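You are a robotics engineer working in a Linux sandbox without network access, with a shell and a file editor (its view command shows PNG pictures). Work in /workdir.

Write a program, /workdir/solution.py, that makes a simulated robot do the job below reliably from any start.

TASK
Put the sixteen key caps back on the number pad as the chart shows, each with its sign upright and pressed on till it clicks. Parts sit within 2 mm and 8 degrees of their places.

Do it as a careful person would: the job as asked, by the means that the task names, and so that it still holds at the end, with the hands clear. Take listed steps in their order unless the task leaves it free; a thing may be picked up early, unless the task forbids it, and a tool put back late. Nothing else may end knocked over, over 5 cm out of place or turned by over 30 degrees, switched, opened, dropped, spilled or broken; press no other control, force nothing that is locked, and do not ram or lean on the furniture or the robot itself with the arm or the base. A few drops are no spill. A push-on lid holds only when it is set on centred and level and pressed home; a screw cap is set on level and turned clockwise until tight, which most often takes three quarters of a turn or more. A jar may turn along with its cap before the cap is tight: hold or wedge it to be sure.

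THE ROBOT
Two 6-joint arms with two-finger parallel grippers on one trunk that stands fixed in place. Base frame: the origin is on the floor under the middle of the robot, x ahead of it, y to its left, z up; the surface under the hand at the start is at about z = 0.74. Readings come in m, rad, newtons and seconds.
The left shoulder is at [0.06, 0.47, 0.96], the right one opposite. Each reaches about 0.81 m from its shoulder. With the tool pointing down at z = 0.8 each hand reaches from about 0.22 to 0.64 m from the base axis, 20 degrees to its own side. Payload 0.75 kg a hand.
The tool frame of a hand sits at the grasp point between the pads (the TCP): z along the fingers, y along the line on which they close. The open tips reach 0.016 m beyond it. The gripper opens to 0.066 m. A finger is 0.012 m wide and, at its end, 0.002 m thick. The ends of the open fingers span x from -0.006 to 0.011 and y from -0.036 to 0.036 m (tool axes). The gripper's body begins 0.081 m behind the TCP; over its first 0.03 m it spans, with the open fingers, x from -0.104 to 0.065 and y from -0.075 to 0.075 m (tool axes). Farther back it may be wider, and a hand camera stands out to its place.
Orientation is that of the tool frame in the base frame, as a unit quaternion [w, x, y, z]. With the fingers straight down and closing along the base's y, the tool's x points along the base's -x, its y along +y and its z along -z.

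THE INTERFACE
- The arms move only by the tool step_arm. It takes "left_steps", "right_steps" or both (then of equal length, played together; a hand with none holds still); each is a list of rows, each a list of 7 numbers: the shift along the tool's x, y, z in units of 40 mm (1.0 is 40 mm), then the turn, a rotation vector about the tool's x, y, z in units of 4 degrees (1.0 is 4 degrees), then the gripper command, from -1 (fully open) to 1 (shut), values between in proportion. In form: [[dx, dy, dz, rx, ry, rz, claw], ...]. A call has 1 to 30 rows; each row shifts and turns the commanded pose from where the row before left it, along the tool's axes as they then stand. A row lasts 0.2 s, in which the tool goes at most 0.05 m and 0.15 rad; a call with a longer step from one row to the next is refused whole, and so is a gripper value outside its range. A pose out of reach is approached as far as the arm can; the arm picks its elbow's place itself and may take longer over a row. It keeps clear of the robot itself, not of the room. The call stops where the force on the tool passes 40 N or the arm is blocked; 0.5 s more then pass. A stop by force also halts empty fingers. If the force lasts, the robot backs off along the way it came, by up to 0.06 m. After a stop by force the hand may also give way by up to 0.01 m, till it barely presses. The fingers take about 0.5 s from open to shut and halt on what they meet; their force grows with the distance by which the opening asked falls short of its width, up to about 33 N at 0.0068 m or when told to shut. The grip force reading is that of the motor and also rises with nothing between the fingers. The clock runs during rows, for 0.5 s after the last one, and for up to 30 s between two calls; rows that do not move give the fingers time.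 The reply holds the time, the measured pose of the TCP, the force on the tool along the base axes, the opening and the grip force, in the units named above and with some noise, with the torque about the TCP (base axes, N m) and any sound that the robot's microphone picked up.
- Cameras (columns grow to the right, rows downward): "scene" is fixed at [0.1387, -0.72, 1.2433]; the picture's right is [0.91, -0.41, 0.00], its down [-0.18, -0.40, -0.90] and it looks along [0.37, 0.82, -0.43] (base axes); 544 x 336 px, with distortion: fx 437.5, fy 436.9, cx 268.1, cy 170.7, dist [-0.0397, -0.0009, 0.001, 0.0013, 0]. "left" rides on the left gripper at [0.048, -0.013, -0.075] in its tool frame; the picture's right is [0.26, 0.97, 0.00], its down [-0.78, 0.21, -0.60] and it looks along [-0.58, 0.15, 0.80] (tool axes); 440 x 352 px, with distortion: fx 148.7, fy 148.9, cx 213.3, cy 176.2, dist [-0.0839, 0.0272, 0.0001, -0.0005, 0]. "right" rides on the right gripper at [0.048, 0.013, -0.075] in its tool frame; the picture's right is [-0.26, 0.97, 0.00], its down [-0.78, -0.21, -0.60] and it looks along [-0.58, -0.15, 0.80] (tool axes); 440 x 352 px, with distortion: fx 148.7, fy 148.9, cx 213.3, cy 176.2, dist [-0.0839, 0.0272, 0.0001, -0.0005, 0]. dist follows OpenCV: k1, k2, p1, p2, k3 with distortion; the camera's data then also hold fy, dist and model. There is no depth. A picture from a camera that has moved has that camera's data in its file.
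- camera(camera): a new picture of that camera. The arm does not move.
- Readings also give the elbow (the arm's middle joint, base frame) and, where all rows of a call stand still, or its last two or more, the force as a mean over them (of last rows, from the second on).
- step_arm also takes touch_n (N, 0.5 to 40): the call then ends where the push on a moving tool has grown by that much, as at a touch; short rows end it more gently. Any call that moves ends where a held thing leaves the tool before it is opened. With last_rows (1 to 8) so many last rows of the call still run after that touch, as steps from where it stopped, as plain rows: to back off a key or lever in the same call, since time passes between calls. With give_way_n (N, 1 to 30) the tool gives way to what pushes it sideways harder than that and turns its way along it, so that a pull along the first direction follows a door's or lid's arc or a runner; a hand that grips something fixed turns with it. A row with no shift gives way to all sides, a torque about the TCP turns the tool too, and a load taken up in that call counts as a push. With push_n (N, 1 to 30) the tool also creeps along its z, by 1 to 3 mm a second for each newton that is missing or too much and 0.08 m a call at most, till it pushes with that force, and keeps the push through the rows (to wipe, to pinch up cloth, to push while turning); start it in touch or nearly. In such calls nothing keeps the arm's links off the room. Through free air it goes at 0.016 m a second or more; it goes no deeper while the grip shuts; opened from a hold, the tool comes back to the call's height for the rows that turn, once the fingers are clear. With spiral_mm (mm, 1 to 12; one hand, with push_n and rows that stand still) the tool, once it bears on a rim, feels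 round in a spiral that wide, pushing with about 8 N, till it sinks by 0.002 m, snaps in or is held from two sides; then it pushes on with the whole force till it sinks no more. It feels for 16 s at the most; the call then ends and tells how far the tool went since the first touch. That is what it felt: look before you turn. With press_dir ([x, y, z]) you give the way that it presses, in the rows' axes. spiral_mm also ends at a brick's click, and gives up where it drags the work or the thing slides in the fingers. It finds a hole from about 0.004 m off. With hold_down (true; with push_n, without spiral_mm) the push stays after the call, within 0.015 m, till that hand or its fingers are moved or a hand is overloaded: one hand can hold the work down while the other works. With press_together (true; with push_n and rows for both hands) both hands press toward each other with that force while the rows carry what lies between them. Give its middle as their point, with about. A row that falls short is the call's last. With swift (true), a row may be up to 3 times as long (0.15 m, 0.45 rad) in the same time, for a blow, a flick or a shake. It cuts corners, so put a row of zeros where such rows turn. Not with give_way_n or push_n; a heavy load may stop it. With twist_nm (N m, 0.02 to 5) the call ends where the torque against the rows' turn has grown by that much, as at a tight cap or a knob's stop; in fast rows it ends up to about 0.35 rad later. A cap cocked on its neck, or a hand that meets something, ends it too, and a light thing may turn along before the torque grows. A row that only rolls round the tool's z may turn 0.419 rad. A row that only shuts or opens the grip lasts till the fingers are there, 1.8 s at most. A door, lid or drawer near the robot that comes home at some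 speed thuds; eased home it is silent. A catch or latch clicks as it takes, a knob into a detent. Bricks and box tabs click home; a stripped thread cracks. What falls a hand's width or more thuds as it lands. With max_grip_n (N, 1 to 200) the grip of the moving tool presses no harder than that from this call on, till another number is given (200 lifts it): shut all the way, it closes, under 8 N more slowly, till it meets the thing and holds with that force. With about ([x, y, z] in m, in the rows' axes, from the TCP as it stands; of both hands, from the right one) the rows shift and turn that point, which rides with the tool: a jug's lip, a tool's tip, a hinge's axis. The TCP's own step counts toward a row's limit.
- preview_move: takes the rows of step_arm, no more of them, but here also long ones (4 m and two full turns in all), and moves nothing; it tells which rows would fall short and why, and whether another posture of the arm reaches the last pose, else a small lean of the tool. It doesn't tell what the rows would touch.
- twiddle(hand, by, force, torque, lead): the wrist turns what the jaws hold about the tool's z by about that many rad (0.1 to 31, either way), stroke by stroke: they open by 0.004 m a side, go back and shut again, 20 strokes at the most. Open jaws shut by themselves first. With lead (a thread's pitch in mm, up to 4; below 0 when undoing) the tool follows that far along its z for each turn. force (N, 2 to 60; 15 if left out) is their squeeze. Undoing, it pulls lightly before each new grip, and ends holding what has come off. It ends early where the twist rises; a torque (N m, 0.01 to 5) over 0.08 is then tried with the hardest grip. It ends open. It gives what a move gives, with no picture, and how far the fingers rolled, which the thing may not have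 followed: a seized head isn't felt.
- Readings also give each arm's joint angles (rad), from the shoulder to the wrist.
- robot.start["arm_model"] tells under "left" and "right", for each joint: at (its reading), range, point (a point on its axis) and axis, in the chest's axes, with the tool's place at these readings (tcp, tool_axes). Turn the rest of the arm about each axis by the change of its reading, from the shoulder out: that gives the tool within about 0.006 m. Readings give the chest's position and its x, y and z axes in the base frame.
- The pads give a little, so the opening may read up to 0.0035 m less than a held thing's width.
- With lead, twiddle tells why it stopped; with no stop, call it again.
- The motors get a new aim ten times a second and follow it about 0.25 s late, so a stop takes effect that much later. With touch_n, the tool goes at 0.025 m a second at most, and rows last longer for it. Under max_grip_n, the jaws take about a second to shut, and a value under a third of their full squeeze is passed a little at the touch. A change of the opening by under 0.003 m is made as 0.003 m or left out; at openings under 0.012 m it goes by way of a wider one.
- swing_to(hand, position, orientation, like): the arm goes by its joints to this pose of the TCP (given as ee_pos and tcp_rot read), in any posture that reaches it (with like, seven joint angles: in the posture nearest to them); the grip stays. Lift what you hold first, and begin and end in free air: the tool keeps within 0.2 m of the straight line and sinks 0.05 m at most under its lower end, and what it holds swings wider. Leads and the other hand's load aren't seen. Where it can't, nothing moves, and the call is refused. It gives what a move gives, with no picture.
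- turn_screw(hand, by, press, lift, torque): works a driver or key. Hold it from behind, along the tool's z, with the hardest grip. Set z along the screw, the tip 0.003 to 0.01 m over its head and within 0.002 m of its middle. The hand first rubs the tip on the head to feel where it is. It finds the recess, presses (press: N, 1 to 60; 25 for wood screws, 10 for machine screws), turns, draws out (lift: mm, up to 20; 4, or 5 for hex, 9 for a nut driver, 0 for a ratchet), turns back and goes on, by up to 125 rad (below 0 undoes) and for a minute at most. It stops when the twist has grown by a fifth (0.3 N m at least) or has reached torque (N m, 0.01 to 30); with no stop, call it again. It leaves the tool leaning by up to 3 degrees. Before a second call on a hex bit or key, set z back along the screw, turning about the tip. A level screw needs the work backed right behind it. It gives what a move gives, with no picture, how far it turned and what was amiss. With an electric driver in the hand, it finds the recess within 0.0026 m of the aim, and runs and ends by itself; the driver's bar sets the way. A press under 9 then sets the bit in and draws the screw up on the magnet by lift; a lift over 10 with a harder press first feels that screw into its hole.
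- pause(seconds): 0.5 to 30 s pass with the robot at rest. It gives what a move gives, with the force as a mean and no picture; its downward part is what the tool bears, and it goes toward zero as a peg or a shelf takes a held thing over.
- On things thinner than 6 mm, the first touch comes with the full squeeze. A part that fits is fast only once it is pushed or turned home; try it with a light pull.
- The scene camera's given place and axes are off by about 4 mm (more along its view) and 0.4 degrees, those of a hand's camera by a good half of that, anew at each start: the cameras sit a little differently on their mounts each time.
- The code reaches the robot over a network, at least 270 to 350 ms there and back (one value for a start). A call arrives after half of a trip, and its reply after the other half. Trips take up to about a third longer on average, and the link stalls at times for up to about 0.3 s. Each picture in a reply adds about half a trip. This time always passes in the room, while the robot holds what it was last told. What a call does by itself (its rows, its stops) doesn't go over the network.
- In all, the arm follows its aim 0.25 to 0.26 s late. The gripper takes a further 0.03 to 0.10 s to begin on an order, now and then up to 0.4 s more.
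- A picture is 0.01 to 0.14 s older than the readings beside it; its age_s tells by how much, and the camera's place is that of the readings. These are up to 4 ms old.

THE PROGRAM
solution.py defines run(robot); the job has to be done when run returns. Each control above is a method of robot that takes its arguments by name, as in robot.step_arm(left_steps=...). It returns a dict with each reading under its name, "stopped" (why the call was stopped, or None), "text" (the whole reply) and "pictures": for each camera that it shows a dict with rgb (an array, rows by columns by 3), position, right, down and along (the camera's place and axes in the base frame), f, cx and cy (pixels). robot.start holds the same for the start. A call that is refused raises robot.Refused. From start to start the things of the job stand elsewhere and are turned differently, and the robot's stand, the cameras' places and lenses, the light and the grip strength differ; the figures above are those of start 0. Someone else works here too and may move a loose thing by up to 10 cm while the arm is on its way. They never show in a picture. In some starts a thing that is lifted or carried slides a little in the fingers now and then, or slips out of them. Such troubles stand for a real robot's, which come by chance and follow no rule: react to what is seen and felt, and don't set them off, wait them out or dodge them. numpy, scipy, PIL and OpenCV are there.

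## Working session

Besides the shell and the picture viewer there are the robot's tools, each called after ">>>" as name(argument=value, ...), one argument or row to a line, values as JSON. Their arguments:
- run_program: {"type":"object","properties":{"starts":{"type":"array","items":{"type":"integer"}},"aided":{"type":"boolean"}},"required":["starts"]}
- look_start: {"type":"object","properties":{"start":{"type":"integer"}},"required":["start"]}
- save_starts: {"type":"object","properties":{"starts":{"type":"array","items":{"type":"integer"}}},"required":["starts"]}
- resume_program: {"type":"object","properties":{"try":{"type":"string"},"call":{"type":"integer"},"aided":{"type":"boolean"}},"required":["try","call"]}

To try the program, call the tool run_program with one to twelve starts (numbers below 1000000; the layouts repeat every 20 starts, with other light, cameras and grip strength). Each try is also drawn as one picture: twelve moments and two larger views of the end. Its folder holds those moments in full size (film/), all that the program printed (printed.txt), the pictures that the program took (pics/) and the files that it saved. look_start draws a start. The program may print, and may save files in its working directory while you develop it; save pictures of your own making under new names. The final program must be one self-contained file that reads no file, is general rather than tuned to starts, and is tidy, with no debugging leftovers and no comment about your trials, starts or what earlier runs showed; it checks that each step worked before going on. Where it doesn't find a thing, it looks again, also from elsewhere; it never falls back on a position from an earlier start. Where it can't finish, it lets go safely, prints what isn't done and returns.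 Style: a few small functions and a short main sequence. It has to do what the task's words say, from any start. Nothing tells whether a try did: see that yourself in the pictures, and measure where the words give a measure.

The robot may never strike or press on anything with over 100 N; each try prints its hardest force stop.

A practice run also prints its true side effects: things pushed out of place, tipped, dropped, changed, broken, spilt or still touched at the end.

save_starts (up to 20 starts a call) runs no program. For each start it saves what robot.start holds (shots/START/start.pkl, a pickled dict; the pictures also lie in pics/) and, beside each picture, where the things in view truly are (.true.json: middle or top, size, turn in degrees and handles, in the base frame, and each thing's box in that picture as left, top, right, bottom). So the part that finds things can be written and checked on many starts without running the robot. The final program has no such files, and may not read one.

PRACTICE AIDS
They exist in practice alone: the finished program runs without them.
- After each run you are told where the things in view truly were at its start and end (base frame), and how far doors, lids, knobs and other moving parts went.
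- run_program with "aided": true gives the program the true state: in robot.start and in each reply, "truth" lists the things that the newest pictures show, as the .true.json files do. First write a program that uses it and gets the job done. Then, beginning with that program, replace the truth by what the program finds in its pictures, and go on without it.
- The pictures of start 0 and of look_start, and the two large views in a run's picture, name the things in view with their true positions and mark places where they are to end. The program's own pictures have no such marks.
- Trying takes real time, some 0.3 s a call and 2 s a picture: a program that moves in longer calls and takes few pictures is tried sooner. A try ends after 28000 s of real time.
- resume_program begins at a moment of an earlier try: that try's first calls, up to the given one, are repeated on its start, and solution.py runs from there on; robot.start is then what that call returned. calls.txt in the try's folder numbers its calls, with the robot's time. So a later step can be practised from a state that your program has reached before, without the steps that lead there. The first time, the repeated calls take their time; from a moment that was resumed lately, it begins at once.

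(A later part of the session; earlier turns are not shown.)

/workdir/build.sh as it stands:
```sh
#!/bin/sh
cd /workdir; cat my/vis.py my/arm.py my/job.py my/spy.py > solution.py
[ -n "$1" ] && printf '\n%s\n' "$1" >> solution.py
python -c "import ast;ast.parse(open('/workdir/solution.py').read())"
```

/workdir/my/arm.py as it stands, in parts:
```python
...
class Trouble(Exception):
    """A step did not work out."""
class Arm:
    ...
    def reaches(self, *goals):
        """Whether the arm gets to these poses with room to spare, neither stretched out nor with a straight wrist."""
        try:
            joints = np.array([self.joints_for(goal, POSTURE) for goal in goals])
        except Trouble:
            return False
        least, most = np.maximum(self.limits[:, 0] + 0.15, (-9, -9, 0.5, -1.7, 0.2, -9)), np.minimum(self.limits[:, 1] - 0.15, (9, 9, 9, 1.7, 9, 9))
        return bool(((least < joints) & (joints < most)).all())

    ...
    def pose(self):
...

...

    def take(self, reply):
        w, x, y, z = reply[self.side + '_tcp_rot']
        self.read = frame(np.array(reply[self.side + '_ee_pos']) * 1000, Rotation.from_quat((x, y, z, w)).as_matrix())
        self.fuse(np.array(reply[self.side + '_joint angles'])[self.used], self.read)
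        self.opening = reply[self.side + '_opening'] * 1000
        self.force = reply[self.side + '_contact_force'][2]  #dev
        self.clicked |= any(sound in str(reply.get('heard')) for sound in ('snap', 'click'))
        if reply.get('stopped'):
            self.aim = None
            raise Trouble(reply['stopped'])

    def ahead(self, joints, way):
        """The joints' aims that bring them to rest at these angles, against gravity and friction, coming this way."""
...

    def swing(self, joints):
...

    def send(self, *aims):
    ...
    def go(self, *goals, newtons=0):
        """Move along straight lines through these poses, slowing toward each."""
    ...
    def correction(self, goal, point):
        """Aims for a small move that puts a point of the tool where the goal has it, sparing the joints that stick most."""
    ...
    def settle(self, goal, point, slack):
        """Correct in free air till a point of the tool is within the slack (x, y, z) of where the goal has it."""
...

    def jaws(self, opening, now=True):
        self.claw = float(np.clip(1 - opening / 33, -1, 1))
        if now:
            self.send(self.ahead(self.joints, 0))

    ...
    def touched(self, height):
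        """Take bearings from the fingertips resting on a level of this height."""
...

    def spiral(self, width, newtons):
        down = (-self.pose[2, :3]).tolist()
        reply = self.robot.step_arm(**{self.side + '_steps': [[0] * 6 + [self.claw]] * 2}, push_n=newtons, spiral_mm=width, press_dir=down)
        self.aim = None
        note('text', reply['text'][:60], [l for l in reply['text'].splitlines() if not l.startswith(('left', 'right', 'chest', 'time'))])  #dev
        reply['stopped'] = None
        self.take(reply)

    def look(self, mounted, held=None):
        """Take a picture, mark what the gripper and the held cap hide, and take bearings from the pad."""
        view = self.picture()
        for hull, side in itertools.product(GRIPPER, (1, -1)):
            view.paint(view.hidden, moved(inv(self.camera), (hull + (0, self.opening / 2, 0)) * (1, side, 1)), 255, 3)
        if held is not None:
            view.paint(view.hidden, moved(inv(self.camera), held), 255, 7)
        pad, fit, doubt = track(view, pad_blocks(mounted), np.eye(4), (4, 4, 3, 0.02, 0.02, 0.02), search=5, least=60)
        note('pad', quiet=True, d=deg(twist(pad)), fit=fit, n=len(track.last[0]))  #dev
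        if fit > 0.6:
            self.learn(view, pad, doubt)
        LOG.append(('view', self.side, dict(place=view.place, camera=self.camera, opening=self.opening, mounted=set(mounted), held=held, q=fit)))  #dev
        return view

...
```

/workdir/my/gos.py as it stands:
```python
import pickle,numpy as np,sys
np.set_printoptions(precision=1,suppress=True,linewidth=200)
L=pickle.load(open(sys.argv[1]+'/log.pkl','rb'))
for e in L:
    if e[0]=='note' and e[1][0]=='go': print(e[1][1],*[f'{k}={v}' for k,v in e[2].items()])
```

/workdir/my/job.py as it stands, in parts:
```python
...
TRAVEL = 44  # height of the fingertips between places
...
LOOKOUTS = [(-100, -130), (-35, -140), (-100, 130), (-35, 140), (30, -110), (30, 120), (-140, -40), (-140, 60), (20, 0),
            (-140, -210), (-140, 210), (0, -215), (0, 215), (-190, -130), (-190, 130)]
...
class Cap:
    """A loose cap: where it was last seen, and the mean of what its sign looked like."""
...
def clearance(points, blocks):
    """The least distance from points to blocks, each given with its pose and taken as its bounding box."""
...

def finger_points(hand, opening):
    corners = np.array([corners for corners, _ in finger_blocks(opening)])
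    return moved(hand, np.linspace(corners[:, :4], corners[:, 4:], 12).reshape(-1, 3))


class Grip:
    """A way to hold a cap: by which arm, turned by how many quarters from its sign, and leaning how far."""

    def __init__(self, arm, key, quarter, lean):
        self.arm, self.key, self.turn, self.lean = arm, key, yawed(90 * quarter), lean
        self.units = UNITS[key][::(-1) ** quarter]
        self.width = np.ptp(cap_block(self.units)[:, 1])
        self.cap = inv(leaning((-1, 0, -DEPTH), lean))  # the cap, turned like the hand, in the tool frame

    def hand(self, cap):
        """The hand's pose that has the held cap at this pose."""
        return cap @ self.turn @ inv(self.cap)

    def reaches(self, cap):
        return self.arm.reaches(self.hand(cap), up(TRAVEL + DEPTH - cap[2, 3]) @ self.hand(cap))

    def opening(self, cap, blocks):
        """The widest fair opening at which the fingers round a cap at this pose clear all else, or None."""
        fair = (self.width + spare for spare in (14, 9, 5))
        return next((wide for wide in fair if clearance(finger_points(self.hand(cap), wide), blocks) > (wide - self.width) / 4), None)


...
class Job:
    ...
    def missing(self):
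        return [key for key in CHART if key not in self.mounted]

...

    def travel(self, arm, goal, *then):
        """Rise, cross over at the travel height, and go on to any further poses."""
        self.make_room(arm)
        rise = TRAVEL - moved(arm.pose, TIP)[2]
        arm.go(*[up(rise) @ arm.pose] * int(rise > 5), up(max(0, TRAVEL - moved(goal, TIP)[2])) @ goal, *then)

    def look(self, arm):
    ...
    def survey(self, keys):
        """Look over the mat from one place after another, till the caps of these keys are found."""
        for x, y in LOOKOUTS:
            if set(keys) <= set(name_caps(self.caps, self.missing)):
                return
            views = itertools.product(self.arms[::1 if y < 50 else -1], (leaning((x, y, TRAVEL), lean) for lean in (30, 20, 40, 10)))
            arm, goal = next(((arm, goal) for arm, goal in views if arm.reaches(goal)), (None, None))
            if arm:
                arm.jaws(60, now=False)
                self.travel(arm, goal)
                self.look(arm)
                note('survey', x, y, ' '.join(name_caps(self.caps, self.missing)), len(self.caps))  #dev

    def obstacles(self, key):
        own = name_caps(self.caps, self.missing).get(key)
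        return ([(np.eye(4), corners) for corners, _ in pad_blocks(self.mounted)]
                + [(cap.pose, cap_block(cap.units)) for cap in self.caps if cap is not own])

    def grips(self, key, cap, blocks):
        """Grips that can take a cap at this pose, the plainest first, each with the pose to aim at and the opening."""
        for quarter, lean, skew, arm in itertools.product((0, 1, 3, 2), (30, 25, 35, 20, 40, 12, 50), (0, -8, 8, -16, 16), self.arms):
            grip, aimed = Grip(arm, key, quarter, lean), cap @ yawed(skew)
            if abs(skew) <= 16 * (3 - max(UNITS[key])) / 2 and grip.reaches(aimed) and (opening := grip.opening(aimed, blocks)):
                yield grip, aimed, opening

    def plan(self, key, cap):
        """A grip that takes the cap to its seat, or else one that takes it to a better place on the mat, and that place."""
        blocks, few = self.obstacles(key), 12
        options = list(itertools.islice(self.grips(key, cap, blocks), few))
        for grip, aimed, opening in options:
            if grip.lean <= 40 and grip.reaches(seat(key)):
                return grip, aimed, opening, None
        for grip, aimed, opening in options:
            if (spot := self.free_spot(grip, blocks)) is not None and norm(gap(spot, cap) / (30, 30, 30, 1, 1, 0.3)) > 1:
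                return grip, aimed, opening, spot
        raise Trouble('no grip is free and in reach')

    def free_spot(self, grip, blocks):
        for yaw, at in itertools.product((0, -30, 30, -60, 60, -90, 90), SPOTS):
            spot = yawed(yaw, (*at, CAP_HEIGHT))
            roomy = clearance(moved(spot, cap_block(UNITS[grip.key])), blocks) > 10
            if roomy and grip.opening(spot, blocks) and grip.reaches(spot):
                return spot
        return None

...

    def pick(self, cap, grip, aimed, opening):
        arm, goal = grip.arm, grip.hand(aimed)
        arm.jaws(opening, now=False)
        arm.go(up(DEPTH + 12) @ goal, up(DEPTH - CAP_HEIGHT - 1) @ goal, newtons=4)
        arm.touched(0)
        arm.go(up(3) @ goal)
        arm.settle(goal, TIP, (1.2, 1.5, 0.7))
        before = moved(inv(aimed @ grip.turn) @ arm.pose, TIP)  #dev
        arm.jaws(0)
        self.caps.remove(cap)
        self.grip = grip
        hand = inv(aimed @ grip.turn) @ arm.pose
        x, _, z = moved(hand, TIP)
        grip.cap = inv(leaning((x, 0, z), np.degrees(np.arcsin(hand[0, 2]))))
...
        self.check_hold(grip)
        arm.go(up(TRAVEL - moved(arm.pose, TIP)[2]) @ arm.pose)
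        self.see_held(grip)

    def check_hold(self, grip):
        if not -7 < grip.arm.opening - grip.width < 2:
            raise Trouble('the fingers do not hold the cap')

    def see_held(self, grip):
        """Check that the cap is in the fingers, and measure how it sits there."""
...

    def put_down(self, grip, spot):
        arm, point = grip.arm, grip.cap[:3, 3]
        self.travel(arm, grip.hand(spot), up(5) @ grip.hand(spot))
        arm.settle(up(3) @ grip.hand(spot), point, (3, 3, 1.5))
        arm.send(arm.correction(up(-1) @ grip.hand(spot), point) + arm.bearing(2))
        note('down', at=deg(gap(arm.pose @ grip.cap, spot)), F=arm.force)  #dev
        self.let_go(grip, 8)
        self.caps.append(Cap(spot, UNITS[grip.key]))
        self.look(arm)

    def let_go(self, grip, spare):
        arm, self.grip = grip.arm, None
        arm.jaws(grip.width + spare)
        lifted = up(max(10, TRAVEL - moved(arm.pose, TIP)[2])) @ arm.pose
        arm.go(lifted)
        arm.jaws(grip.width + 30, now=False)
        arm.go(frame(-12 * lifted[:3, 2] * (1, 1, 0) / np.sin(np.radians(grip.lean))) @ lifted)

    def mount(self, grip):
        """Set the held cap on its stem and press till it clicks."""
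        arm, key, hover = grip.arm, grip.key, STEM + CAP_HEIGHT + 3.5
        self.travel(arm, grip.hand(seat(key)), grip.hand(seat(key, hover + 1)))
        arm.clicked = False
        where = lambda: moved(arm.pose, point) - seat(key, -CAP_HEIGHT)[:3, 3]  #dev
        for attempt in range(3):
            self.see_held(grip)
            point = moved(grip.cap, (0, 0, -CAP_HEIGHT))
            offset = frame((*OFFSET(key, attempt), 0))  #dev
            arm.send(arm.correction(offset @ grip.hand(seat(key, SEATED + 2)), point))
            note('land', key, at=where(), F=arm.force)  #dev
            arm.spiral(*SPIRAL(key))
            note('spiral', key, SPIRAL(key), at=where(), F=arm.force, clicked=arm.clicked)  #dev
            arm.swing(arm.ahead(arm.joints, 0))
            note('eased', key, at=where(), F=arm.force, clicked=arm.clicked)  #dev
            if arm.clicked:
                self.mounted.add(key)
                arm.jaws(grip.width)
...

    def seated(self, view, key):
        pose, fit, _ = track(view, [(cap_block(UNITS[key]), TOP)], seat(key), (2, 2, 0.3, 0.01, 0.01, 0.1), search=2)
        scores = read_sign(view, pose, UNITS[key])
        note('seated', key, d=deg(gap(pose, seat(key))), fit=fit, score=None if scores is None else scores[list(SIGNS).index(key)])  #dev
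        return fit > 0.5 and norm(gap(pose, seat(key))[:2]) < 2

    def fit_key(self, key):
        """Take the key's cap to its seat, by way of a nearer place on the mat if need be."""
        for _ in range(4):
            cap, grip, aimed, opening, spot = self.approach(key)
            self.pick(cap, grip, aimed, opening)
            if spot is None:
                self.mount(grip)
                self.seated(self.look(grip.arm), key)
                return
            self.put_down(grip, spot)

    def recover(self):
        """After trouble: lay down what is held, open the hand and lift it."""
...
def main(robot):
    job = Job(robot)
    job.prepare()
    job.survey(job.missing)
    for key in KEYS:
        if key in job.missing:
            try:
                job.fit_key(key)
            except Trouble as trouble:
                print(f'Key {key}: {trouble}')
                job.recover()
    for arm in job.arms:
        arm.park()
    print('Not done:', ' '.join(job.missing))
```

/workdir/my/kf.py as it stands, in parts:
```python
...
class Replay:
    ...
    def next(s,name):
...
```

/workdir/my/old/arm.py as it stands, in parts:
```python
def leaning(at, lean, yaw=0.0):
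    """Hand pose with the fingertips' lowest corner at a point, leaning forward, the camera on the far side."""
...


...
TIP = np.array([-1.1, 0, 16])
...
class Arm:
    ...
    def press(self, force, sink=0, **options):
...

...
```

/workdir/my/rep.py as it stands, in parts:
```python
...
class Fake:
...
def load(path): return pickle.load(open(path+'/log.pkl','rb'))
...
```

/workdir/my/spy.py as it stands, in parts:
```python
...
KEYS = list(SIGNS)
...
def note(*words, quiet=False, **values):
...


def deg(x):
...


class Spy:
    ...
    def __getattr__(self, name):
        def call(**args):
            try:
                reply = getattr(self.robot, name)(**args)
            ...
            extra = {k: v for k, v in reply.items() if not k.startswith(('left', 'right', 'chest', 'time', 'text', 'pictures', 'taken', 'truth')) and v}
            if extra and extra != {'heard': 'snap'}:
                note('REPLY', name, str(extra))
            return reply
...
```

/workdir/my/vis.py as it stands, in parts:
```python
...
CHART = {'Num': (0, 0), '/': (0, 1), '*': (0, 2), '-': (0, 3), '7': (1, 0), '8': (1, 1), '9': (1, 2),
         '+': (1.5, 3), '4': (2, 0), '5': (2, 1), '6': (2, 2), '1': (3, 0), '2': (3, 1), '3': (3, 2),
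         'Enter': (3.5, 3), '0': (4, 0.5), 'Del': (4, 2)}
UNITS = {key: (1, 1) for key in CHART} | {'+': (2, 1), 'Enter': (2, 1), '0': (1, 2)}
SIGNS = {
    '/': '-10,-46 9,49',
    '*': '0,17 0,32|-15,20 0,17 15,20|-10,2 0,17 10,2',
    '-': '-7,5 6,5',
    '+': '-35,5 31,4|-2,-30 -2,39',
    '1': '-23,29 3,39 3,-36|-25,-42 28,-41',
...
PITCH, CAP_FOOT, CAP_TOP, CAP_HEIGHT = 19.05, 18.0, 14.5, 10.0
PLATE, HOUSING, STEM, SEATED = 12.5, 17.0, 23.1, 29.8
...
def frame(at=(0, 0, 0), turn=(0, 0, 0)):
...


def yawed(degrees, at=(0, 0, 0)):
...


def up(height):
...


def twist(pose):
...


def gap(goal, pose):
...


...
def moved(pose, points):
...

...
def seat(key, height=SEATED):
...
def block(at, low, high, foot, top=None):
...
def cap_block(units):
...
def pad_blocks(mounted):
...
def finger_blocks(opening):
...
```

```bash
cd /workdir/my && python gos.py ../runs/013_start2 | sed -n 6,32p | cut -c1-190; cat > t17.py <<'EOF'
from rep import *
L=load('../runs/013_start1'); job=Job(Fake(L[0][2]))
for a in job.arms: a.pad=frame((520,-50,748))
for key,at in (('/',(-86,22)),('9',(1,92)),('Del',(64,93)),('/',(62,143)),('0',(-2,146)),('8',(2,193)),('5',(-68,195)),('+',(-65,142)),('-',(-68,88))):
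    cap=yawed(0,(*at,10))
    try: g,aimed,op,spot=job.plan(key,cap); print(key,at,g.arm.side,g.lean,deg(twist(g.turn))[5],deg(twist(aimed))[5],op,None if spot is None else deg(twist(spot)))
    except Trouble as e:
        print(key,at,e,[(g.arm.side,g.lean,deg(twist(g.turn))[5]) for g,_,_ in itertools.islice(job.grips(key,cap,job.obstacles(key)),12)])
EOF
python t17.py
```

```text
left miss=[-0.1 -0.7  0.1] dq=[ 411.8  501.1 -399.5 -618.5 -232.8  801.6] err=[-2.1 -0.3 -0.8  7.8  1.7 -7.2] lag=[ -6.6   8.2  17.2  13.8  -0.3 -13.2] q=[ 1.   0.6  1.6 -0.7  0.7 -1.7]
left miss=[1.1 0.7 1.1] dq=[-117.    86.  -165.2   48.1   16.7 -166.9] err=[  1.    3.1  -4.4  10.4   4.1 -10.1] lag=[ 5.5 11.6 13.6  9.9  2.1 -4.1] q=[ 0.9  0.7  1.4 -0.7  0.7 -1.9]
left miss=[ 0.4 -0.4  0.5] dq=[-299.2 -595.7  555.   551.4  214.1 -669.4] err=[-0.1 -3.9  7.6 -1.2 -9.6 -3. ] lag=[  4.4  21.1   7.6  -1.7 -11.6   3. ] q=[ 0.6  0.1  2.  -0.1  0.9 -2.6]
right miss=[-0.4 -2.6 -2. ] dq=[  67.5  423.7 -260.4 -585.9 -444.7  498. ] err=[ 2.2 -2.8 -0.4 -2.6 -7.5  0.8] lag=[-2.3  5.7 17.6  3.4 -3.5 -5.2] q=[ 0.7  0.6  1.7 -0.6  0.5 -2. ]
right miss=[-0.9 -1.7 -0.3] dq=[ -0.   53.   -2.4 -70.6 -38.5  77.8] err=[ 1.1  2.  -3.4 -5.4 -3.8  7.4] lag=[ 1.1  3.1  8.5 -2.6 -1.9  1.4] q=[ 0.6  0.7  1.7 -0.7  0.4 -1.9]
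right miss=[-0.8 -0.1  0.4] dq=[ -1.5 -25.9   6.   38.3  18.6 -43.1] err=[ 0.9  3.3 -4.3 -6.5  4.   3.7] lag=[ 5.4 36.2 -4.3 -7.   2.   9.7] q=[ 0.6  0.7  1.7 -0.7  0.4 -2. ]
nudge miss=[ 0.2 -0.5 -0.7] dq=[ 0.3  5.   0.1  0.9 -2.   1.1] err=[-0.9 -2.4  1.8  6.2 -4.5  2.1] lag=[-0.9  6.1 10.8 -0.7 -0.5 -3.9] q=[ 0.6  0.7  1.7 -0.7  0.4 -2. ]
nudge miss=[-1.1 -1.  -0.7] dq=[-0.8  1.5 -0.2 -1.6  0.1 -1.6] err=[-0.5 -0.  -0.7 -5.3 -5.8  1.5] lag=[ 4.   6.1  8.3  0.7 -4.8  7.5] q=[ 0.6  0.7  1.7 -0.7  0.4 -2. ]
nudge miss=[-0.5  1.3  0.3] dq=[ 0.9  0.   1.4  1.2  5.2 -0.3] err=[-2.6  0.4 -0.1  2.3  0.6 -1.7] lag=[-7.1 21.2 -0.1  1.8 -4.2 -1.7] q=[ 0.6  0.7  1.7 -0.7  0.4 -2. ]
nudge miss=[ 1.2 -0.7  0.4] dq=[ 2.  -0.7  0.3  0.7 -1.6 -0.7] err=[ 3.   0.2  0.4  0.9  2.6 -1. ] lag=[-4.1 33.1  9.4  0.4  6.6  5. ] q=[ 0.7  0.7  1.7 -0.7  0.4 -2. ]
nudge miss=[-0.5 -1.6 -1.1] dq=[-2.5  0.1 -1.  -1.9 -1.1  0.2] err=[ 1.5 -0.8 -1.8 -1.8 -1.9 -4.2] lag=[ 6.  20.  16.2  4.2  4.7 -4.2] q=[ 0.7  0.7  1.7 -0.7  0.4 -2. ]
nudge miss=[-0.4  0.8 -0.4] dq=[-0.9  1.3  0.8  1.1  4.1  1.8] err=[-0.5 -0.1 -1.9  1.1  5.2  5.2] lag=[ 5.6  8.4 -1.9  0.6  3.2 -0.8] q=[ 0.6  0.7  1.7 -0.7  0.4 -2. ]
right miss=[-1.  -0.7  0.6] dq=[   0.   -82.8   -2.3  101.3   67.8 -113.6] err=[-0.5  5.  -8.8  9.2  5.4 -8.7] lag=[-0.5 38.   9.2  8.7  3.4 -2.7] q=[ 0.6  0.6  1.7 -0.6  0.5 -2.1]
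right miss=[1.3 1.3 2.5] dq=[ -0.   15.6   3.2  -6.3 -16.8  10.5] err=[-0.6 -0.3  7.3  2.7 -1.3 -3.8] lag=[-0.6  8.2  7.3  8.7  2.7 -9.8] q=[ 0.8  1.   0.9 -0.4  0.9 -2.1]
right miss=[ 0.1 -0.3  2.1] dq=[ 22.3 -55.9  98.  -24.1 -27.   50.3] err=[-0.1  6.  -5.7  3.6  2.1 -4.5] lag=[ -4.6  43.9  -5.7   9.6   6.1 -10.5] q=[ 0.8  0.9  1.  -0.5  0.8 -2. ]
right miss=[-0.1 -0.1  0.2] dq=[  0.  -25.2  -3.5  11.7  25.2 -18.2] err=[ 0.   2.  -3.8  1.3  3.3 -1.1] lag=[ 0.  40.  14.2  0.8  1.3  4.9] q=[ 0.8  0.9  1.  -0.5  0.9 -2.1]
right miss=[-0.3 -0.   0.8] dq=[-104.4 -297.2  583.8  -62.7 -369.1 -101.3] err=[-0.2  2.8 -2.5  0.4  1.2 -3.5] lag=[ 4.3 36.7 -2.5  6.4  5.2  2.5] q=[ 0.7  0.6  1.6 -0.5  0.5 -2.2]
right miss=[-1.4 -1.1 -0.9] dq=[ -0.   50.2  -2.7 -52.6 -39.4  58.8] err=[  1.1   1.2  -3.2 -13.4  -2.2  20.8] lag=[  1.1   1.9   8.4 -10.6  -0.8  14.8] q=[ 0.7  0.8  1.6 -0.6  0.4 -2.1]
right miss=[0.4 0.  0.8] dq=[ -1.1 -24.9   5.2  38.6  20.1 -48.8] err=[ -0.3   2.1  -3.1  10.6   4.2 -11.4] lag=[ 3.  36.7 -3.1 10.1  2.2 -5.4] q=[ 0.7  0.7  1.6 -0.6  0.5 -2.1]
nudge miss=[-1.7 -0.6 -1.4] dq=[-1.3  5.1 -1.1 -1.3 -5.3  0.8] err=[ -0.5  -1.    0.8 -14.4  -7.3   6.6] lag=[ 4.   7.5 18.8 -4.3 -3.3  0.6] q=[ 0.7  0.7  1.6 -0.6  0.4 -2.1]
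nudge miss=[0.2 0.7 0.7] dq=[1.7 0.8 1.5 3.  5.3 2.1] err=[-1.6  0.3  1.6  3.7 -1.6  1.4] lag=[-6.1  7.7  1.6 -0.6 -4.9 -4.6] q=[ 0.7  0.7  1.6 -0.6  0.5 -2.1]
nudge miss=[1.  0.2 1.3] dq=[ 0.5 -1.  -0.2 -0.2 -1.6 -0.2] err=[ 0.3  1.3  1.3  4.9 -0.1 -2.1] lag=[-5.9 35.9 10.3  7.7  3.9 -2.1] q=[ 0.7  0.7  1.6 -0.6  0.4 -2.1]
nudge miss=[-1.  -1.6 -1.6] dq=[-1.  -1.7 -0.7 -1.7 -1.5 -0.6] err=[  1.5   0.5  -7.    2.3   4.3 -10.8] lag=[ 6.  36.4 11.  10.   8.3 -4.8] q=[ 0.7  0.7  1.5 -0.6  0.5 -2.2]
nudge miss=[0.2 1.1 0.5] dq=[-0.1  1.5  1.2  1.4  5.6  1.9] err=[-0.8 -0.4  2.7 -3.  -0.3  5.4] lag=[-0.8  8.1  2.7 -3.5 -2.3 -0.6] q=[ 0.7  0.7  1.6 -0.6  0.5 -2.1]
nudge miss=[1.3 0.8 1.6] dq=[ 0.5 -0.4 -0.4  0.1 -3.3  0.6] err=[-0.4  1.5  0.6 10.1  3.3 -5.2] lag=[ -4.9  23.    9.6  12.9   7.3 -11.2] q=[ 0.7  0.7  1.6 -0.6  0.5 -2.2]
nudge miss=[-1.1 -0.9 -0.2] dq=[-0.9 -1.8 -1.  -2.1 -4.  -0.6] err=[ 0.4  1.9 -2.2 -7.8 -3.7 -6.5] lag=[ 4.9 36.5 15.8  5.   3.6 -0.5] q=[ 0.7  0.7  1.6 -0.6  0.4 -2.2]
nudge miss=[-0.   0.7 -0.3] dq=[ 0.8 -1.3  1.4  2.8  6.   3.2] err=[ 0.5 -0.1 -2.  -1.2  7.1  6. ] lag=[-4.  36.4 -2.  -1.7  5.1  0. ] q=[ 0.7  0.7  1.5 -0.6  0.5 -2.2]
/ (-86, 22) no grip is free and in reach [('right', 30, np.float64(0.0)), ('left', 30, np.float64(0.0)), ('right', 30, np.float64(0.0)), ('left', 30, np.float64(0.0)), ('right', 30, np.float64(0.0)), ('right', 30, np.float64(0.0)), ('left', 30, np.float64(0.0)), ('right', 30, np.float64(0.0)), ('right', 25, np.float64(0.0)), ('left', 25, np.float64(0.0)), ('right', 25, np.float64(0.0)), ('left', 25, np.float64(0.0))]
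9 (1, 92) left 30 0.0 0.0 32.0 [-85.  25.  10.   0.   0.   0.]
Del (64, 93) left 35 0.0 -15.999999999999996 32.0 [-85.  25.  10.   0.   0.   0.]
/ (62, 143) left 30 0.0 0.0 32.0 [-85.  25.  10.   0.   0.   0.]
0 (-2, 146) left 30 0.0 0.0 51.05 [-85.  25.  10.   0.   0.   0.]
8 (2, 193) left 30 0.0 0.0 32.0 [-85.  25.  10.   0.   0.   0.]
5 (-68, 195) left 30 0.0 0.0 32.0 [-85.  25.  10.   0.   0.   0.]
+ (-65, 142) left 30 0.0 0.0 32.0 [-85.  75.  10.   0.   0.   0.]
- (-68, 88) right 30 0.0 8.0 32.0 None
```

```bash
cd /workdir/my && python - <<'EOF'
s=open('arm.py').read()
s=s.replace("""        least, most = np.maximum(self.limits[:, 0] + 0.15, (-9, -9, 0.5, -1.7, 0.2, -9)), np.minimum(self.limits[:, 1] - 0.15, (9, 9, 9, 1.7, 9, 9))
""","""        least = np.maximum(self.limits[:, 0] + 0.1, (-9, -9, 0.5, -1.7, 0.2, -9))
        most = np.minimum(self.limits[:, 1] - 0.06, (9, 9, 9, 1.7, 9, 9))
""")
a=s.index("    def spiral(self"); b=s.index("    def look(self")
s=s[:a]+s[b:]
s=s.replace("""        if reply.get('stopped'):
            self.aim = None
            raise Trouble(reply['stopped'])
""","""        if reply.get('stopped'):
            self.aim = None
            if not may_stop:
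                raise Trouble(reply['stopped'])
""").replace("def take(self, reply):","def take(self, reply, may_stop=False):")
s=s.replace("""    def jaws(self""","""    def press(self, newtons, search):
        \"\"\"Press straight down, feeling round so many mm for a way in, then ease off.\"\"\"
        self.take(self.robot.step_arm(**{self.side + '_steps': [[0] * 6 + [self.claw]] * 2}, push_n=newtons, spiral_mm=search,
                                      press_dir=(-self.pose[2, :3]).tolist()), may_stop=True)
        self.swing(self.ahead(self.joints, 0))

    def jaws(self""")
open('arm.py','w').write(s)

s=open('job.py').read()
s=s.replace("""DEPTH = 3.3  # how far the fingertips reach down a cap's sides
""","""SHALLOW, DEEP = 3.4, 5.5  # how far the fingertips reach down a cap's sides, to mount it and to move it on the mat
ORDER = sorted(SIGNS, key=lambda key: (np.ceil(CHART[key][0]), CHART[key][1]))  # far rows first, each from the left
MAT = (np.eye(4), block((0, 0), -9, -3, 2000))
""")
a=s.index("def finger_points"); b=s.index("class Grip")
s=s[:a]+'''def hand_points(hand, opening):
    """Points on the fingers' edges and on the lowest edge of the gripper's body."""
    corners = np.array([corners for corners, _ in finger_blocks(opening)])
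    fingers = np.linspace(corners[:, :4], corners[:, 4:], 12).reshape(-1, 3)
    return moved(hand, np.vstack([fingers, np.linspace((-104, -75, -81), (-104, 75, -81), 20)]))


'''+s[b:]
s=s.replace("self.cap = inv(leaning((-1, 0, -DEPTH), lean))","self.cap = inv(leaning((-1, 0, -SHALLOW), lean))")
s=s.replace("up(TRAVEL + DEPTH - cap[2, 3])","up(TRAVEL + SHALLOW - cap[2, 3])")
s=s.replace("""        return next((wide for wide in fair if clearance(finger_points(self.hand(cap), wide), blocks) > (wide - self.width) / 4), None)""",
"""        lowest = up(SHALLOW - CAP_HEIGHT) @ self.hand(cap)
        return next((wide for wide in fair if clearance(hand_points(lowest, wide), blocks) > (wide - self.width) / 5), None)""")
s=s.replace("return [key for key in CHART if key not in self.mounted]","return [key for key in ORDER if key not in self.mounted]")
s=s.replace("(30, 20, 40, 10)))","(30, 20, 35, 10)))")
s=s.replace("        return ([(np.eye(4), corners) for corners, _ in pad_blocks(self.mounted)]","        return ([MAT] + [(np.eye(4), corners) for corners, _ in pad_blocks(self.mounted)]")
s=s.replace("(30, 25, 35, 20, 40, 12, 50), (0, -8, 8, -16, 16), self.arms)","(30, 25, 35, 20, 12), (0, -8, 8, -16, 16), self.arms)")
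s=s.replace("if grip.lean <= 40 and grip.reaches(seat(key)):","if grip.reaches(seat(key)):")
s=s.replace("cap_block(UNITS[grip.key])), blocks) > 10","cap_block(UNITS[grip.key])), blocks[1:]) > 10")
a=s.index("    def pick(self"); b=s.index("    def check_hold")
s=s[:a]+'''    def pick(self, cap, grip, aimed, opening, shallow):
        """Grip the cap and lift it. A shallow grip is measured up from the mat."""
        arm, goal = grip.arm, grip.hand(aimed)
        arm.jaws(opening, now=False)
        if shallow:
            arm.go(up(SHALLOW + 12) @ goal, up(SHALLOW - CAP_HEIGHT - 1) @ goal, newtons=3)
            arm.touched(0)
            arm.go(up(2.5) @ goal)
            arm.settle(goal, TIP, (2, 2.5, 0.8))
        else:
            arm.go(up(SHALLOW + 12) @ goal, up(SHALLOW - DEEP) @ goal)
            arm.settle(up(SHALLOW - DEEP) @ goal, TIP, (3, 3, 2))
        before = moved(inv(aimed @ grip.turn) @ arm.pose, TIP)  #dev
        arm.jaws(0)
        self.caps.remove(cap)
        self.grip = grip
        hand = inv(aimed @ grip.turn) @ arm.pose
        x, _, z = moved(hand, TIP)
        grip.cap = inv(leaning((x, 0, z), np.degrees(np.arcsin(hand[0, 2]))))
        note('shut', opening=arm.opening, before=before, tip=moved(hand, TIP), width=grip.width)  #dev
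        self.check_hold(grip)
        arm.go(up(TRAVEL - moved(arm.pose, TIP)[2]) @ arm.pose)
        self.see_held(grip)

'''+s[b:]
a=s.index("    def put_down(self"); b=s.index("    def seated(self")
s=s[:a]+'''    def put_down(self, grip, spot):
        arm = grip.arm
        self.travel(arm, grip.hand(spot), up(-0.5) @ grip.hand(spot), newtons=2)
        note('down', at=deg(gap(arm.pose @ grip.cap, spot)), F=arm.force, opening=arm.opening)  #dev
        self.caps.append(Cap(spot, UNITS[grip.key]))
        self.let_go(arm, 12, (0, 0, 12))

    def let_go(self, arm, wider, away):
        """Open the fingers, draw them away, and look from a little behind."""
        self.grip = None
        arm.jaws(arm.opening + wider)
        clear = frame(away) @ arm.pose
        arm.go(clear, up(max(5, TRAVEL - moved(clear, TIP)[2])) @ clear)
        arm.jaws(60)
        return self.look(arm)

    def mount(self, grip):
        """Set the held cap on its stem and press till it clicks."""
        arm, key, hover = grip.arm, grip.key, grip.hand(seat(grip.key, STEM + CAP_HEIGHT + 4.5))
        self.travel(arm, hover, hover)
        arm.clicked = False
        where = lambda: moved(arm.pose, point) - seat(key, -CAP_HEIGHT)[:3, 3]  #dev
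        for search in (2.5, 3, 4):
            self.see_held(grip)
            point = moved(grip.cap, (0, 0, -CAP_HEIGHT))
            arm.send(arm.correction(grip.hand(seat(key, SEATED + 2)), point))
            note('land', key, at=where(), F=arm.force)  #dev
            arm.press(13, search)
            note('pressed', key, at=where(), F=arm.force, clicked=arm.clicked)  #dev
            if arm.clicked:
                self.mounted.add(key)
                return self.let_go(arm, 3.1, (-6 - 9 * UNITS[key][0], 0, 5))
            arm.go(hover)
        raise Trouble('the cap does not go onto its stem')

'''+s[b:]
s=s.replace("""    def travel(self, arm, goal, *then):""","""    def travel(self, arm, goal, *then, newtons=0):""").replace("@ goal, *then)\n","@ goal, *then, newtons=newtons)\n")
s=s.replace("""            self.pick(cap, grip, aimed, opening)
            if spot is None:
                self.mount(grip)
                self.seated(self.look(grip.arm), key)
""","""            self.pick(cap, grip, aimed, opening, shallow=spot is None)
            if spot is None:
                self.seated(self.mount(grip), key)
""")
s=s.replace("""            self.let_go(grip, 8)
            self.look(grip.arm)
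""","""            self.let_go(grip.arm, 12, (0, 0, 5))
""")
s=s.replace("""    for key in KEYS:
        if key in job.missing:
            try:
                job.fit_key(key)
            except Trouble as trouble:
                print(f'Key {key}: {trouble}')
                job.recover()
""","""    for key in ORDER:
        for _ in range(2):
            if key in job.missing and key in KEYS:
                try:
                    job.fit_key(key)
                except Trouble as trouble:
                    print(f'Key {key}: {trouble}')
                    note('TROUBLE', key, str(trouble))  #dev
                    job.recover()
""")
open('job.py','w').write(s)
s=open('spy.py').read()
s=s.replace("""            if extra and extra != {'heard': 'snap'}:
                note('REPLY', name, str(extra))""","""            if extra.get('heard', 'snap') != 'snap' or extra.get('stopped') and 'it sank and bears' not in extra['stopped']:
                note('REPLY', name, str(extra.get('heard')), str(extra.get('stopped')))""")
open('spy.py','w').write(s)
EOF
grep -n DEPTH job.py; python t17.py
```

```text
/ (-86, 22) right 30 0.0 0.0 32.0 None
9 (1, 92) left 30 0.0 0.0 32.0 [-85.  25.  10.   0.   0.   0.]
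Del (64, 93) left 30 0.0 -8.0 32.0 [-85.  25.  10.   0.   0.   0.]
/ (62, 143) left 30 0.0 0.0 32.0 [-85.  25.  10.   0.   0.   0.]
0 (-2, 146) left 30 0.0 0.0 51.05 None
8 (2, 193) left 30 0.0 0.0 32.0 [-85.  25.  10.   0.   0.   0.]
5 (-68, 195) left 30 0.0 0.0 32.0 [-85.  25.  10.   0.   0.   0.]
+ (-65, 142) left 30 0.0 0.0 32.0 [-85.   0.  10.   0.   0.   0.]
- (-68, 88) right 30 0.0 0.0 32.0 None
```

```bash
cd /workdir && ./build.sh
```

```text
(no output)
```

>>> run_program(
  starts=[3,4,5,6,7,8],
  aided=true,
)

```text
start 3: the program ran to its end; ended at 829 s after 450 calls; force stops 0; side effects: none; picture: runs/014_start3/film.png
truly, at the start (base frame, m): key cap middle [0.582, 0.093, 0.753], turned -94.0 degrees; key cap middle [0.52, -0.192, 0.753], turned -85.0 degrees; key cap middle [0.452, 0.038, 0.753], turned -77.0 degrees; key cap middle [0.455, 0.092, 0.753], turned -85.0 degrees; key cap middle [0.454, -0.246, 0.753], turned -81.0 degrees; key cap middle [0.522, 0.143, 0.753], turned -85.0 degrees; key cap middle [0.521, 0.042, 0.753], turned -93.0 degrees; key cap middle [0.587, -0.191, 0.753], turned -100.0 degrees; key cap middle [0.452, 0.145, 0.753], turned -79.0 degrees; key cap middle [0.517, -0.247, 0.753], turned -94.0 degrees; key cap middle [0.457, -0.194, 0.753], turned -86.0 degrees; key cap middle [0.523, -0.142, 0.753], turned -79.0 degrees; key cap middle [0.453, -0.141, 0.753], turned -80.0 degrees; key cap middle [0.517, 0.096, 0.753], turned -90.0 degrees; key cap middle [0.584, 0.043, 0.753], turned -91.0 degrees; key cap middle [0.586, -0.142, 0.753], turned -96.0 degrees
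truly, at the end (base frame, m): key cap middle [0.56, -0.037, 0.773], turned -89.0 degrees; key cap middle [0.56, -0.056, 0.773], turned -90.0 degrees; key cap middle [0.56, -0.075, 0.773], turned -90.0 degrees; key cap middle [0.532, -0.075, 0.773], turned -91.0 degrees; key cap middle [0.541, -0.018, 0.773], turned -90.0 degrees; key cap middle [0.541, -0.037, 0.773], turned -91.0 degrees; key cap middle [0.541, -0.056, 0.773], turned -89.0 degrees; key cap middle [0.522, -0.018, 0.773], turned -90.0 degrees; key cap middle [0.522, -0.037, 0.773], turned -89.0 degrees; key cap middle [0.522, -0.056, 0.773], turned -90.0 degrees; key cap middle [0.503, -0.018, 0.773], turned -90.0 degrees; key cap middle [0.503, -0.037, 0.773], turned -89.0 degrees; key cap middle [0.503, -0.056, 0.773], turned -90.0 degrees; key cap middle [0.484, -0.028, 0.773], turned -90.0 degrees; key cap middle [0.484, -0.056, 0.773], turned -90.0 degrees; key cap middle [0.494, -0.075, 0.773], turned -89.0 degrees
Key 2: stopped (right hand): the held thing left the tool; the commanded pose is now the measured one
Key 2: its cap is not found
Not done: 2
real 1275 cpu 80

start 4: the program ran to its end; ended at 681 s after 391 calls; force stops 0; side effects: none; picture: runs/014_start4/film.png
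truly, at the start (base frame, m): key cap middle [0.582, 0.093, 0.753], turned -94.0 degrees; key cap middle [0.52, -0.192, 0.753], turned -85.0 degrees; key cap middle [0.452, 0.038, 0.753], turned -77.0 degrees; key cap middle [0.455, 0.092, 0.753], turned -85.0 degrees; key cap middle [0.454, -0.247, 0.753], turned -81.0 degrees; key cap middle [0.522, 0.143, 0.753], turned -85.0 degrees; key cap middle [0.521, 0.042, 0.753], turned -93.0 degrees; key cap middle [0.587, -0.191, 0.753], turned -100.0 degrees; key cap middle [0.452, 0.145, 0.753], turned -79.0 degrees; key cap middle [0.517, -0.247, 0.753], turned -94.0 degrees; key cap middle [0.457, -0.194, 0.753], turned -86.0 degrees; key cap middle [0.523, -0.142, 0.753], turned -79.0 degrees; key cap middle [0.453, -0.141, 0.753], turned -80.0 degrees; key cap middle [0.518, 0.096, 0.753], turned -90.0 degrees; key cap middle [0.584, 0.043, 0.753], turned -91.0 degrees; key cap middle [0.586, -0.142, 0.753], turned -96.0 degrees
truly, at the end (base frame, m): key cap middle [0.555, -0.041, 0.773], turned -89.0 degrees; key cap middle [0.555, -0.06, 0.773], turned -89.0 degrees; key cap middle [0.555, -0.079, 0.773], turned -91.0 degrees; key cap middle [0.526, -0.079, 0.773], turned -90.0 degrees; key cap middle [0.536, -0.022, 0.773], turned -88.0 degrees; key cap middle [0.536, -0.041, 0.773], turned -89.0 degrees; key cap middle [0.536, -0.06, 0.773], turned -90.0 degrees; key cap middle [0.517, -0.022, 0.773], turned -89.0 degrees; key cap middle [0.517, -0.041, 0.773], turned -89.0 degrees; key cap middle [0.517, -0.06, 0.773], turned -88.0 degrees; key cap middle [0.498, -0.022, 0.773], turned -89.0 degrees; key cap middle [0.498, -0.041, 0.773], turned -90.0 degrees; key cap middle [0.498, -0.06, 0.773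], turned -88.0 degrees; key cap middle [0.479, -0.031, 0.773], turned -90.0 degrees; key cap middle [0.479, -0.06, 0.773], turned -89.0 degrees; key cap middle [0.488, -0.079, 0.773], turned -90.0 degrees
Not done: 
real 1067 cpu 69

start 5: the program ran to its end; ended at 666 s after 397 calls; force stops 0; side effects: none; picture: runs/014_start5/film.png
truly, at the start (base frame, m): key cap middle [0.582, 0.093, 0.753], turned -94.0 degrees; key cap middle [0.52, -0.192, 0.753], turned -85.0 degrees; key cap middle [0.452, 0.038, 0.753], turned -77.0 degrees; key cap middle [0.455, 0.092, 0.753], turned -85.0 degrees; key cap middle [0.454, -0.246, 0.753], turned -81.0 degrees; key cap middle [0.522, 0.143, 0.753], turned -85.0 degrees; key cap middle [0.521, 0.042, 0.753], turned -93.0 degrees; key cap middle [0.587, -0.191, 0.753], turned -100.0 degrees; key cap middle [0.452, 0.145, 0.753], turned -79.0 degrees; key cap middle [0.517, -0.247, 0.753], turned -94.0 degrees; key cap middle [0.457, -0.194, 0.753], turned -86.0 degrees; key cap middle [0.523, -0.142, 0.753], turned -79.0 degrees; key cap middle [0.453, -0.141, 0.753], turned -80.0 degrees; key cap middle [0.517, 0.096, 0.753], turned -90.0 degrees; key cap middle [0.584, 0.043, 0.753], turned -91.0 degrees; key cap middle [0.586, -0.142, 0.753], turned -96.0 degrees
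truly, at the end (base frame, m): key cap middle [0.557, -0.039, 0.773], turned -89.0 degrees; key cap middle [0.557, -0.058, 0.773], turned -90.0 degrees; key cap middle [0.557, -0.077, 0.773], turned -89.0 degrees; key cap middle [0.528, -0.077, 0.773], turned -90.0 degrees; key cap middle [0.538, -0.02, 0.773], turned -90.0 degrees; key cap middle [0.538, -0.039, 0.773], turned -90.0 degrees; key cap middle [0.538, -0.058, 0.773], turned -90.0 degrees; key cap middle [0.519, -0.019, 0.773], turned -90.0 degrees; key cap middle [0.519, -0.038, 0.773], turned -90.0 degrees; key cap middle [0.519, -0.058, 0.773], turned -91.0 degrees; key cap middle [0.5, -0.019, 0.773], turned -90.0 degrees; key cap middle [0.5, -0.038, 0.773], turned -90.0 degrees; key cap middle [0.5, -0.057, 0.773], turned -90.0 degrees; key cap middle [0.481, -0.029, 0.773], turned -90.0 degrees; key cap middle [0.481, -0.057, 0.773], turned -90.0 degrees; key cap middle [0.49, -0.076, 0.773], turned -91.0 degrees
Not done: 
real 1107 cpu 74

start 6: the program ran to its end; ended at 1138 s after 595 calls; force stops 0; side effects: none; picture: runs/014_start6/film.png
truly, at the start (base frame, m): key cap middle [0.582, 0.093, 0.753], turned -94.0 degrees; key cap middle [0.52, -0.192, 0.753], turned -85.0 degrees; key cap middle [0.452, 0.038, 0.753], turned -77.0 degrees; key cap middle [0.455, 0.092, 0.753], turned -85.0 degrees; key cap middle [0.454, -0.247, 0.753], turned -81.0 degrees; key cap middle [0.522, 0.143, 0.753], turned -85.0 degrees; key cap middle [0.521, 0.042, 0.753], turned -93.0 degrees; key cap middle [0.587, -0.191, 0.753], turned -100.0 degrees; key cap middle [0.452, 0.145, 0.753], turned -79.0 degrees; key cap middle [0.517, -0.247, 0.753], turned -94.0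 degrees; key cap middle [0.457, -0.194, 0.753], turned -86.0 degrees; key cap middle [0.523, -0.142, 0.753], turned -79.0 degrees; key cap middle [0.453, -0.141, 0.753], turned -80.0 degrees; key cap middle [0.518, 0.096, 0.753], turned -90.0 degrees; key cap middle [0.584, 0.043, 0.753], turned -91.0 degrees; key cap middle [0.586, -0.142, 0.753], turned -96.0 degrees
truly, at the end (base frame, m): key cap middle [0.456, -0.034, 0.753], turned -91.0 degrees; key cap middle [0.53, -0.078, 0.773], turned -90.0 degrees; key cap middle [0.54, -0.058, 0.773], turned -90.0 degrees; key cap middle [0.521, -0.02, 0.773], turned -90.0 degrees; key cap middle [0.418, -0.029, 0.753], turned -90.0 degrees; key cap middle [0.521, -0.059, 0.773], turned -89.0 degrees; key cap middle [0.502, -0.02, 0.773], turned -89.0 degrees; key cap middle [0.502, -0.039, 0.773], turned -90.0 degrees; key cap middle [0.502, -0.059, 0.773], turned -90.0 degrees; key cap middle [0.483, -0.03, 0.773], turned -90.0 degrees; key cap middle [0.434, -0.026, 0.756], turned -98.0 degrees; key cap middle [0.492, -0.078, 0.773], turned -90.0 degrees; test drive middle [0.465, 0.31, 0.794], turned -90.0 degrees; graphics card middle [0.483, 0.365, 0.775], turned 0.0 degrees; flash module middle [0.57, 0.31, 0.761], turned -90.0 degrees; power module middle [0.57, 0.37, 0.763], turned -90.0 degrees
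Key *: the cap does not go onto its stem
Key *: its cap is not found
Key 5: its cap is not found
Key 5: its cap is not found
Key Del: its cap is not found
Key Del: its cap is not found
Not done: * 5 Del
real 1518 cpu 91

start 7: the program ran to its end; ended at 784 s after 417 calls; force stops 0; side effects: none; picture: runs/014_start7/film.png
truly, at the start (base frame, m): key cap middle [0.582, 0.093, 0.753], turned -94.0 degrees; key cap middle [0.52, -0.192, 0.753], turned -85.0 degrees; key cap middle [0.452, 0.038, 0.753], turned -77.0 degrees; key cap middle [0.455, 0.092, 0.753], turned -85.0 degrees; key cap middle [0.454, -0.246, 0.753], turned -81.0 degrees; key cap middle [0.522, 0.143, 0.753], turned -85.0 degrees; key cap middle [0.521, 0.042, 0.753], turned -93.0 degrees; key cap middle [0.587, -0.191, 0.753], turned -100.0 degrees; key cap middle [0.452, 0.145, 0.753], turned -79.0 degrees; key cap middle [0.517, -0.247, 0.753], turned -94.0 degrees; key cap middle [0.457, -0.194, 0.753], turned -86.0 degrees; key cap middle [0.523, -0.142, 0.753], turned -79.0 degrees; key cap middle [0.453, -0.141, 0.753], turned -80.0 degrees; key cap middle [0.517, 0.096, 0.753], turned -90.0 degrees; key cap middle [0.584, 0.043, 0.753], turned -91.0 degrees; key cap middle [0.586, -0.142, 0.753], turned -96.0 degrees
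truly, at the end (base frame, m): key cap middle [0.56, -0.037, 0.773], turned -90.0 degrees; key cap middle [0.56, -0.056, 0.773], turned -90.0 degrees; key cap middle [0.56, -0.075, 0.773], turned -88.0 degrees; key cap middle [0.531, -0.075, 0.773], turned -90.0 degrees; key cap middle [0.54, -0.018, 0.773], turned -89.0 degrees; key cap middle [0.541, -0.037, 0.773], turned -89.0 degrees; key cap middle [0.541, -0.056, 0.773], turned -90.0 degrees; key cap middle [0.521, -0.018, 0.773], turned -90.0 degrees; key cap middle [0.522, -0.037, 0.773], turned -89.0 degrees; key cap middle [0.522, -0.056, 0.773], turned -90.0 degrees; key cap middle [0.502, -0.018, 0.773], turned -89.0 degrees; key cap middle [0.502, -0.038, 0.773], turned -88.0 degrees; key cap middle [0.503, -0.057, 0.773], turned -89.0 degrees; key cap middle [0.483, -0.028, 0.773], turned -90.0 degrees; key cap middle [0.484, -0.057, 0.773], turned -91.0 degrees; key cap middle [0.493, -0.076, 0.773], turned -90.0 degrees
Key Enter: the cap does not go onto its stem
Not done: 
real 1233 cpu 76

start 8: the program ran to its end; ended at 834 s after 458 calls; force stops 0; side effects: none; picture: runs/014_start8/film.png
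truly, at the start (base frame, m): key cap middle [0.582, 0.093, 0.753], turned -94.0 degrees; key cap middle [0.52, -0.192, 0.753], turned -85.0 degrees; key cap middle [0.452, 0.038, 0.753], turned -77.0 degrees; key cap middle [0.455, 0.092, 0.753], turned -85.0 degrees; key cap middle [0.454, -0.247, 0.753], turned -81.0 degrees; key cap middle [0.522, 0.143, 0.753], turned -85.0 degrees; key cap middle [0.521, 0.042, 0.753], turned -93.0 degrees; key cap middle [0.587, -0.191, 0.753], turned -100.0 degrees; key cap middle [0.452, 0.145, 0.753], turned -79.0 degrees; key cap middle [0.517, -0.247, 0.753], turned -94.0 degrees; key cap middle [0.457, -0.194, 0.753], turned -86.0 degrees; key cap middle [0.523, -0.142, 0.753], turned -79.0 degrees; key cap middle [0.453, -0.141, 0.753], turned -80.0 degrees; key cap middle [0.518, 0.096, 0.753], turned -90.0 degrees; key cap middle [0.584, 0.043, 0.753], turned -91.0 degrees; key cap middle [0.586, -0.142, 0.753], turned -96.0 degrees
truly, at the end (base frame, m): key cap middle [0.558, -0.04, 0.773], turned -89.0 degrees; key cap middle [0.558, -0.059, 0.773], turned -89.0 degrees; key cap middle [0.558, -0.078, 0.773], turned -89.0 degrees; key cap middle [0.53, -0.078, 0.773], turned -90.0 degrees; key cap middle [0.539, -0.021, 0.773], turned -92.0 degrees; key cap middle [0.539, -0.04, 0.773], turned -88.0 degrees; key cap middle [0.539, -0.059, 0.773], turned -90.0 degrees; key cap middle [0.52, -0.021, 0.773], turned -91.0 degrees; key cap middle [0.52, -0.04, 0.773], turned -90.0 degrees; key cap middle [0.558, -0.111, 0.756], turned -146.0 degrees; key cap middle [0.501, -0.021, 0.773], turned -89.0 degrees; key cap middle [0.501, -0.04, 0.773], turned -90.0 degrees; key cap middle [0.501, -0.059, 0.773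], turned -89.0 degrees; key cap middle [0.482, -0.03, 0.773], turned -90.0 degrees; key cap middle [0.482, -0.059, 0.773], turned -90.0 degrees; key cap middle [0.492, -0.078, 0.773], turned -90.0 degrees
Key 5: the cap does not go onto its stem
Key 6: stopped in row 6 (right hand): the held thing left the tool; the commanded pose is now the measured one
Key 6: its cap is not found
Not done: 6
real 1344 cpu 77
```

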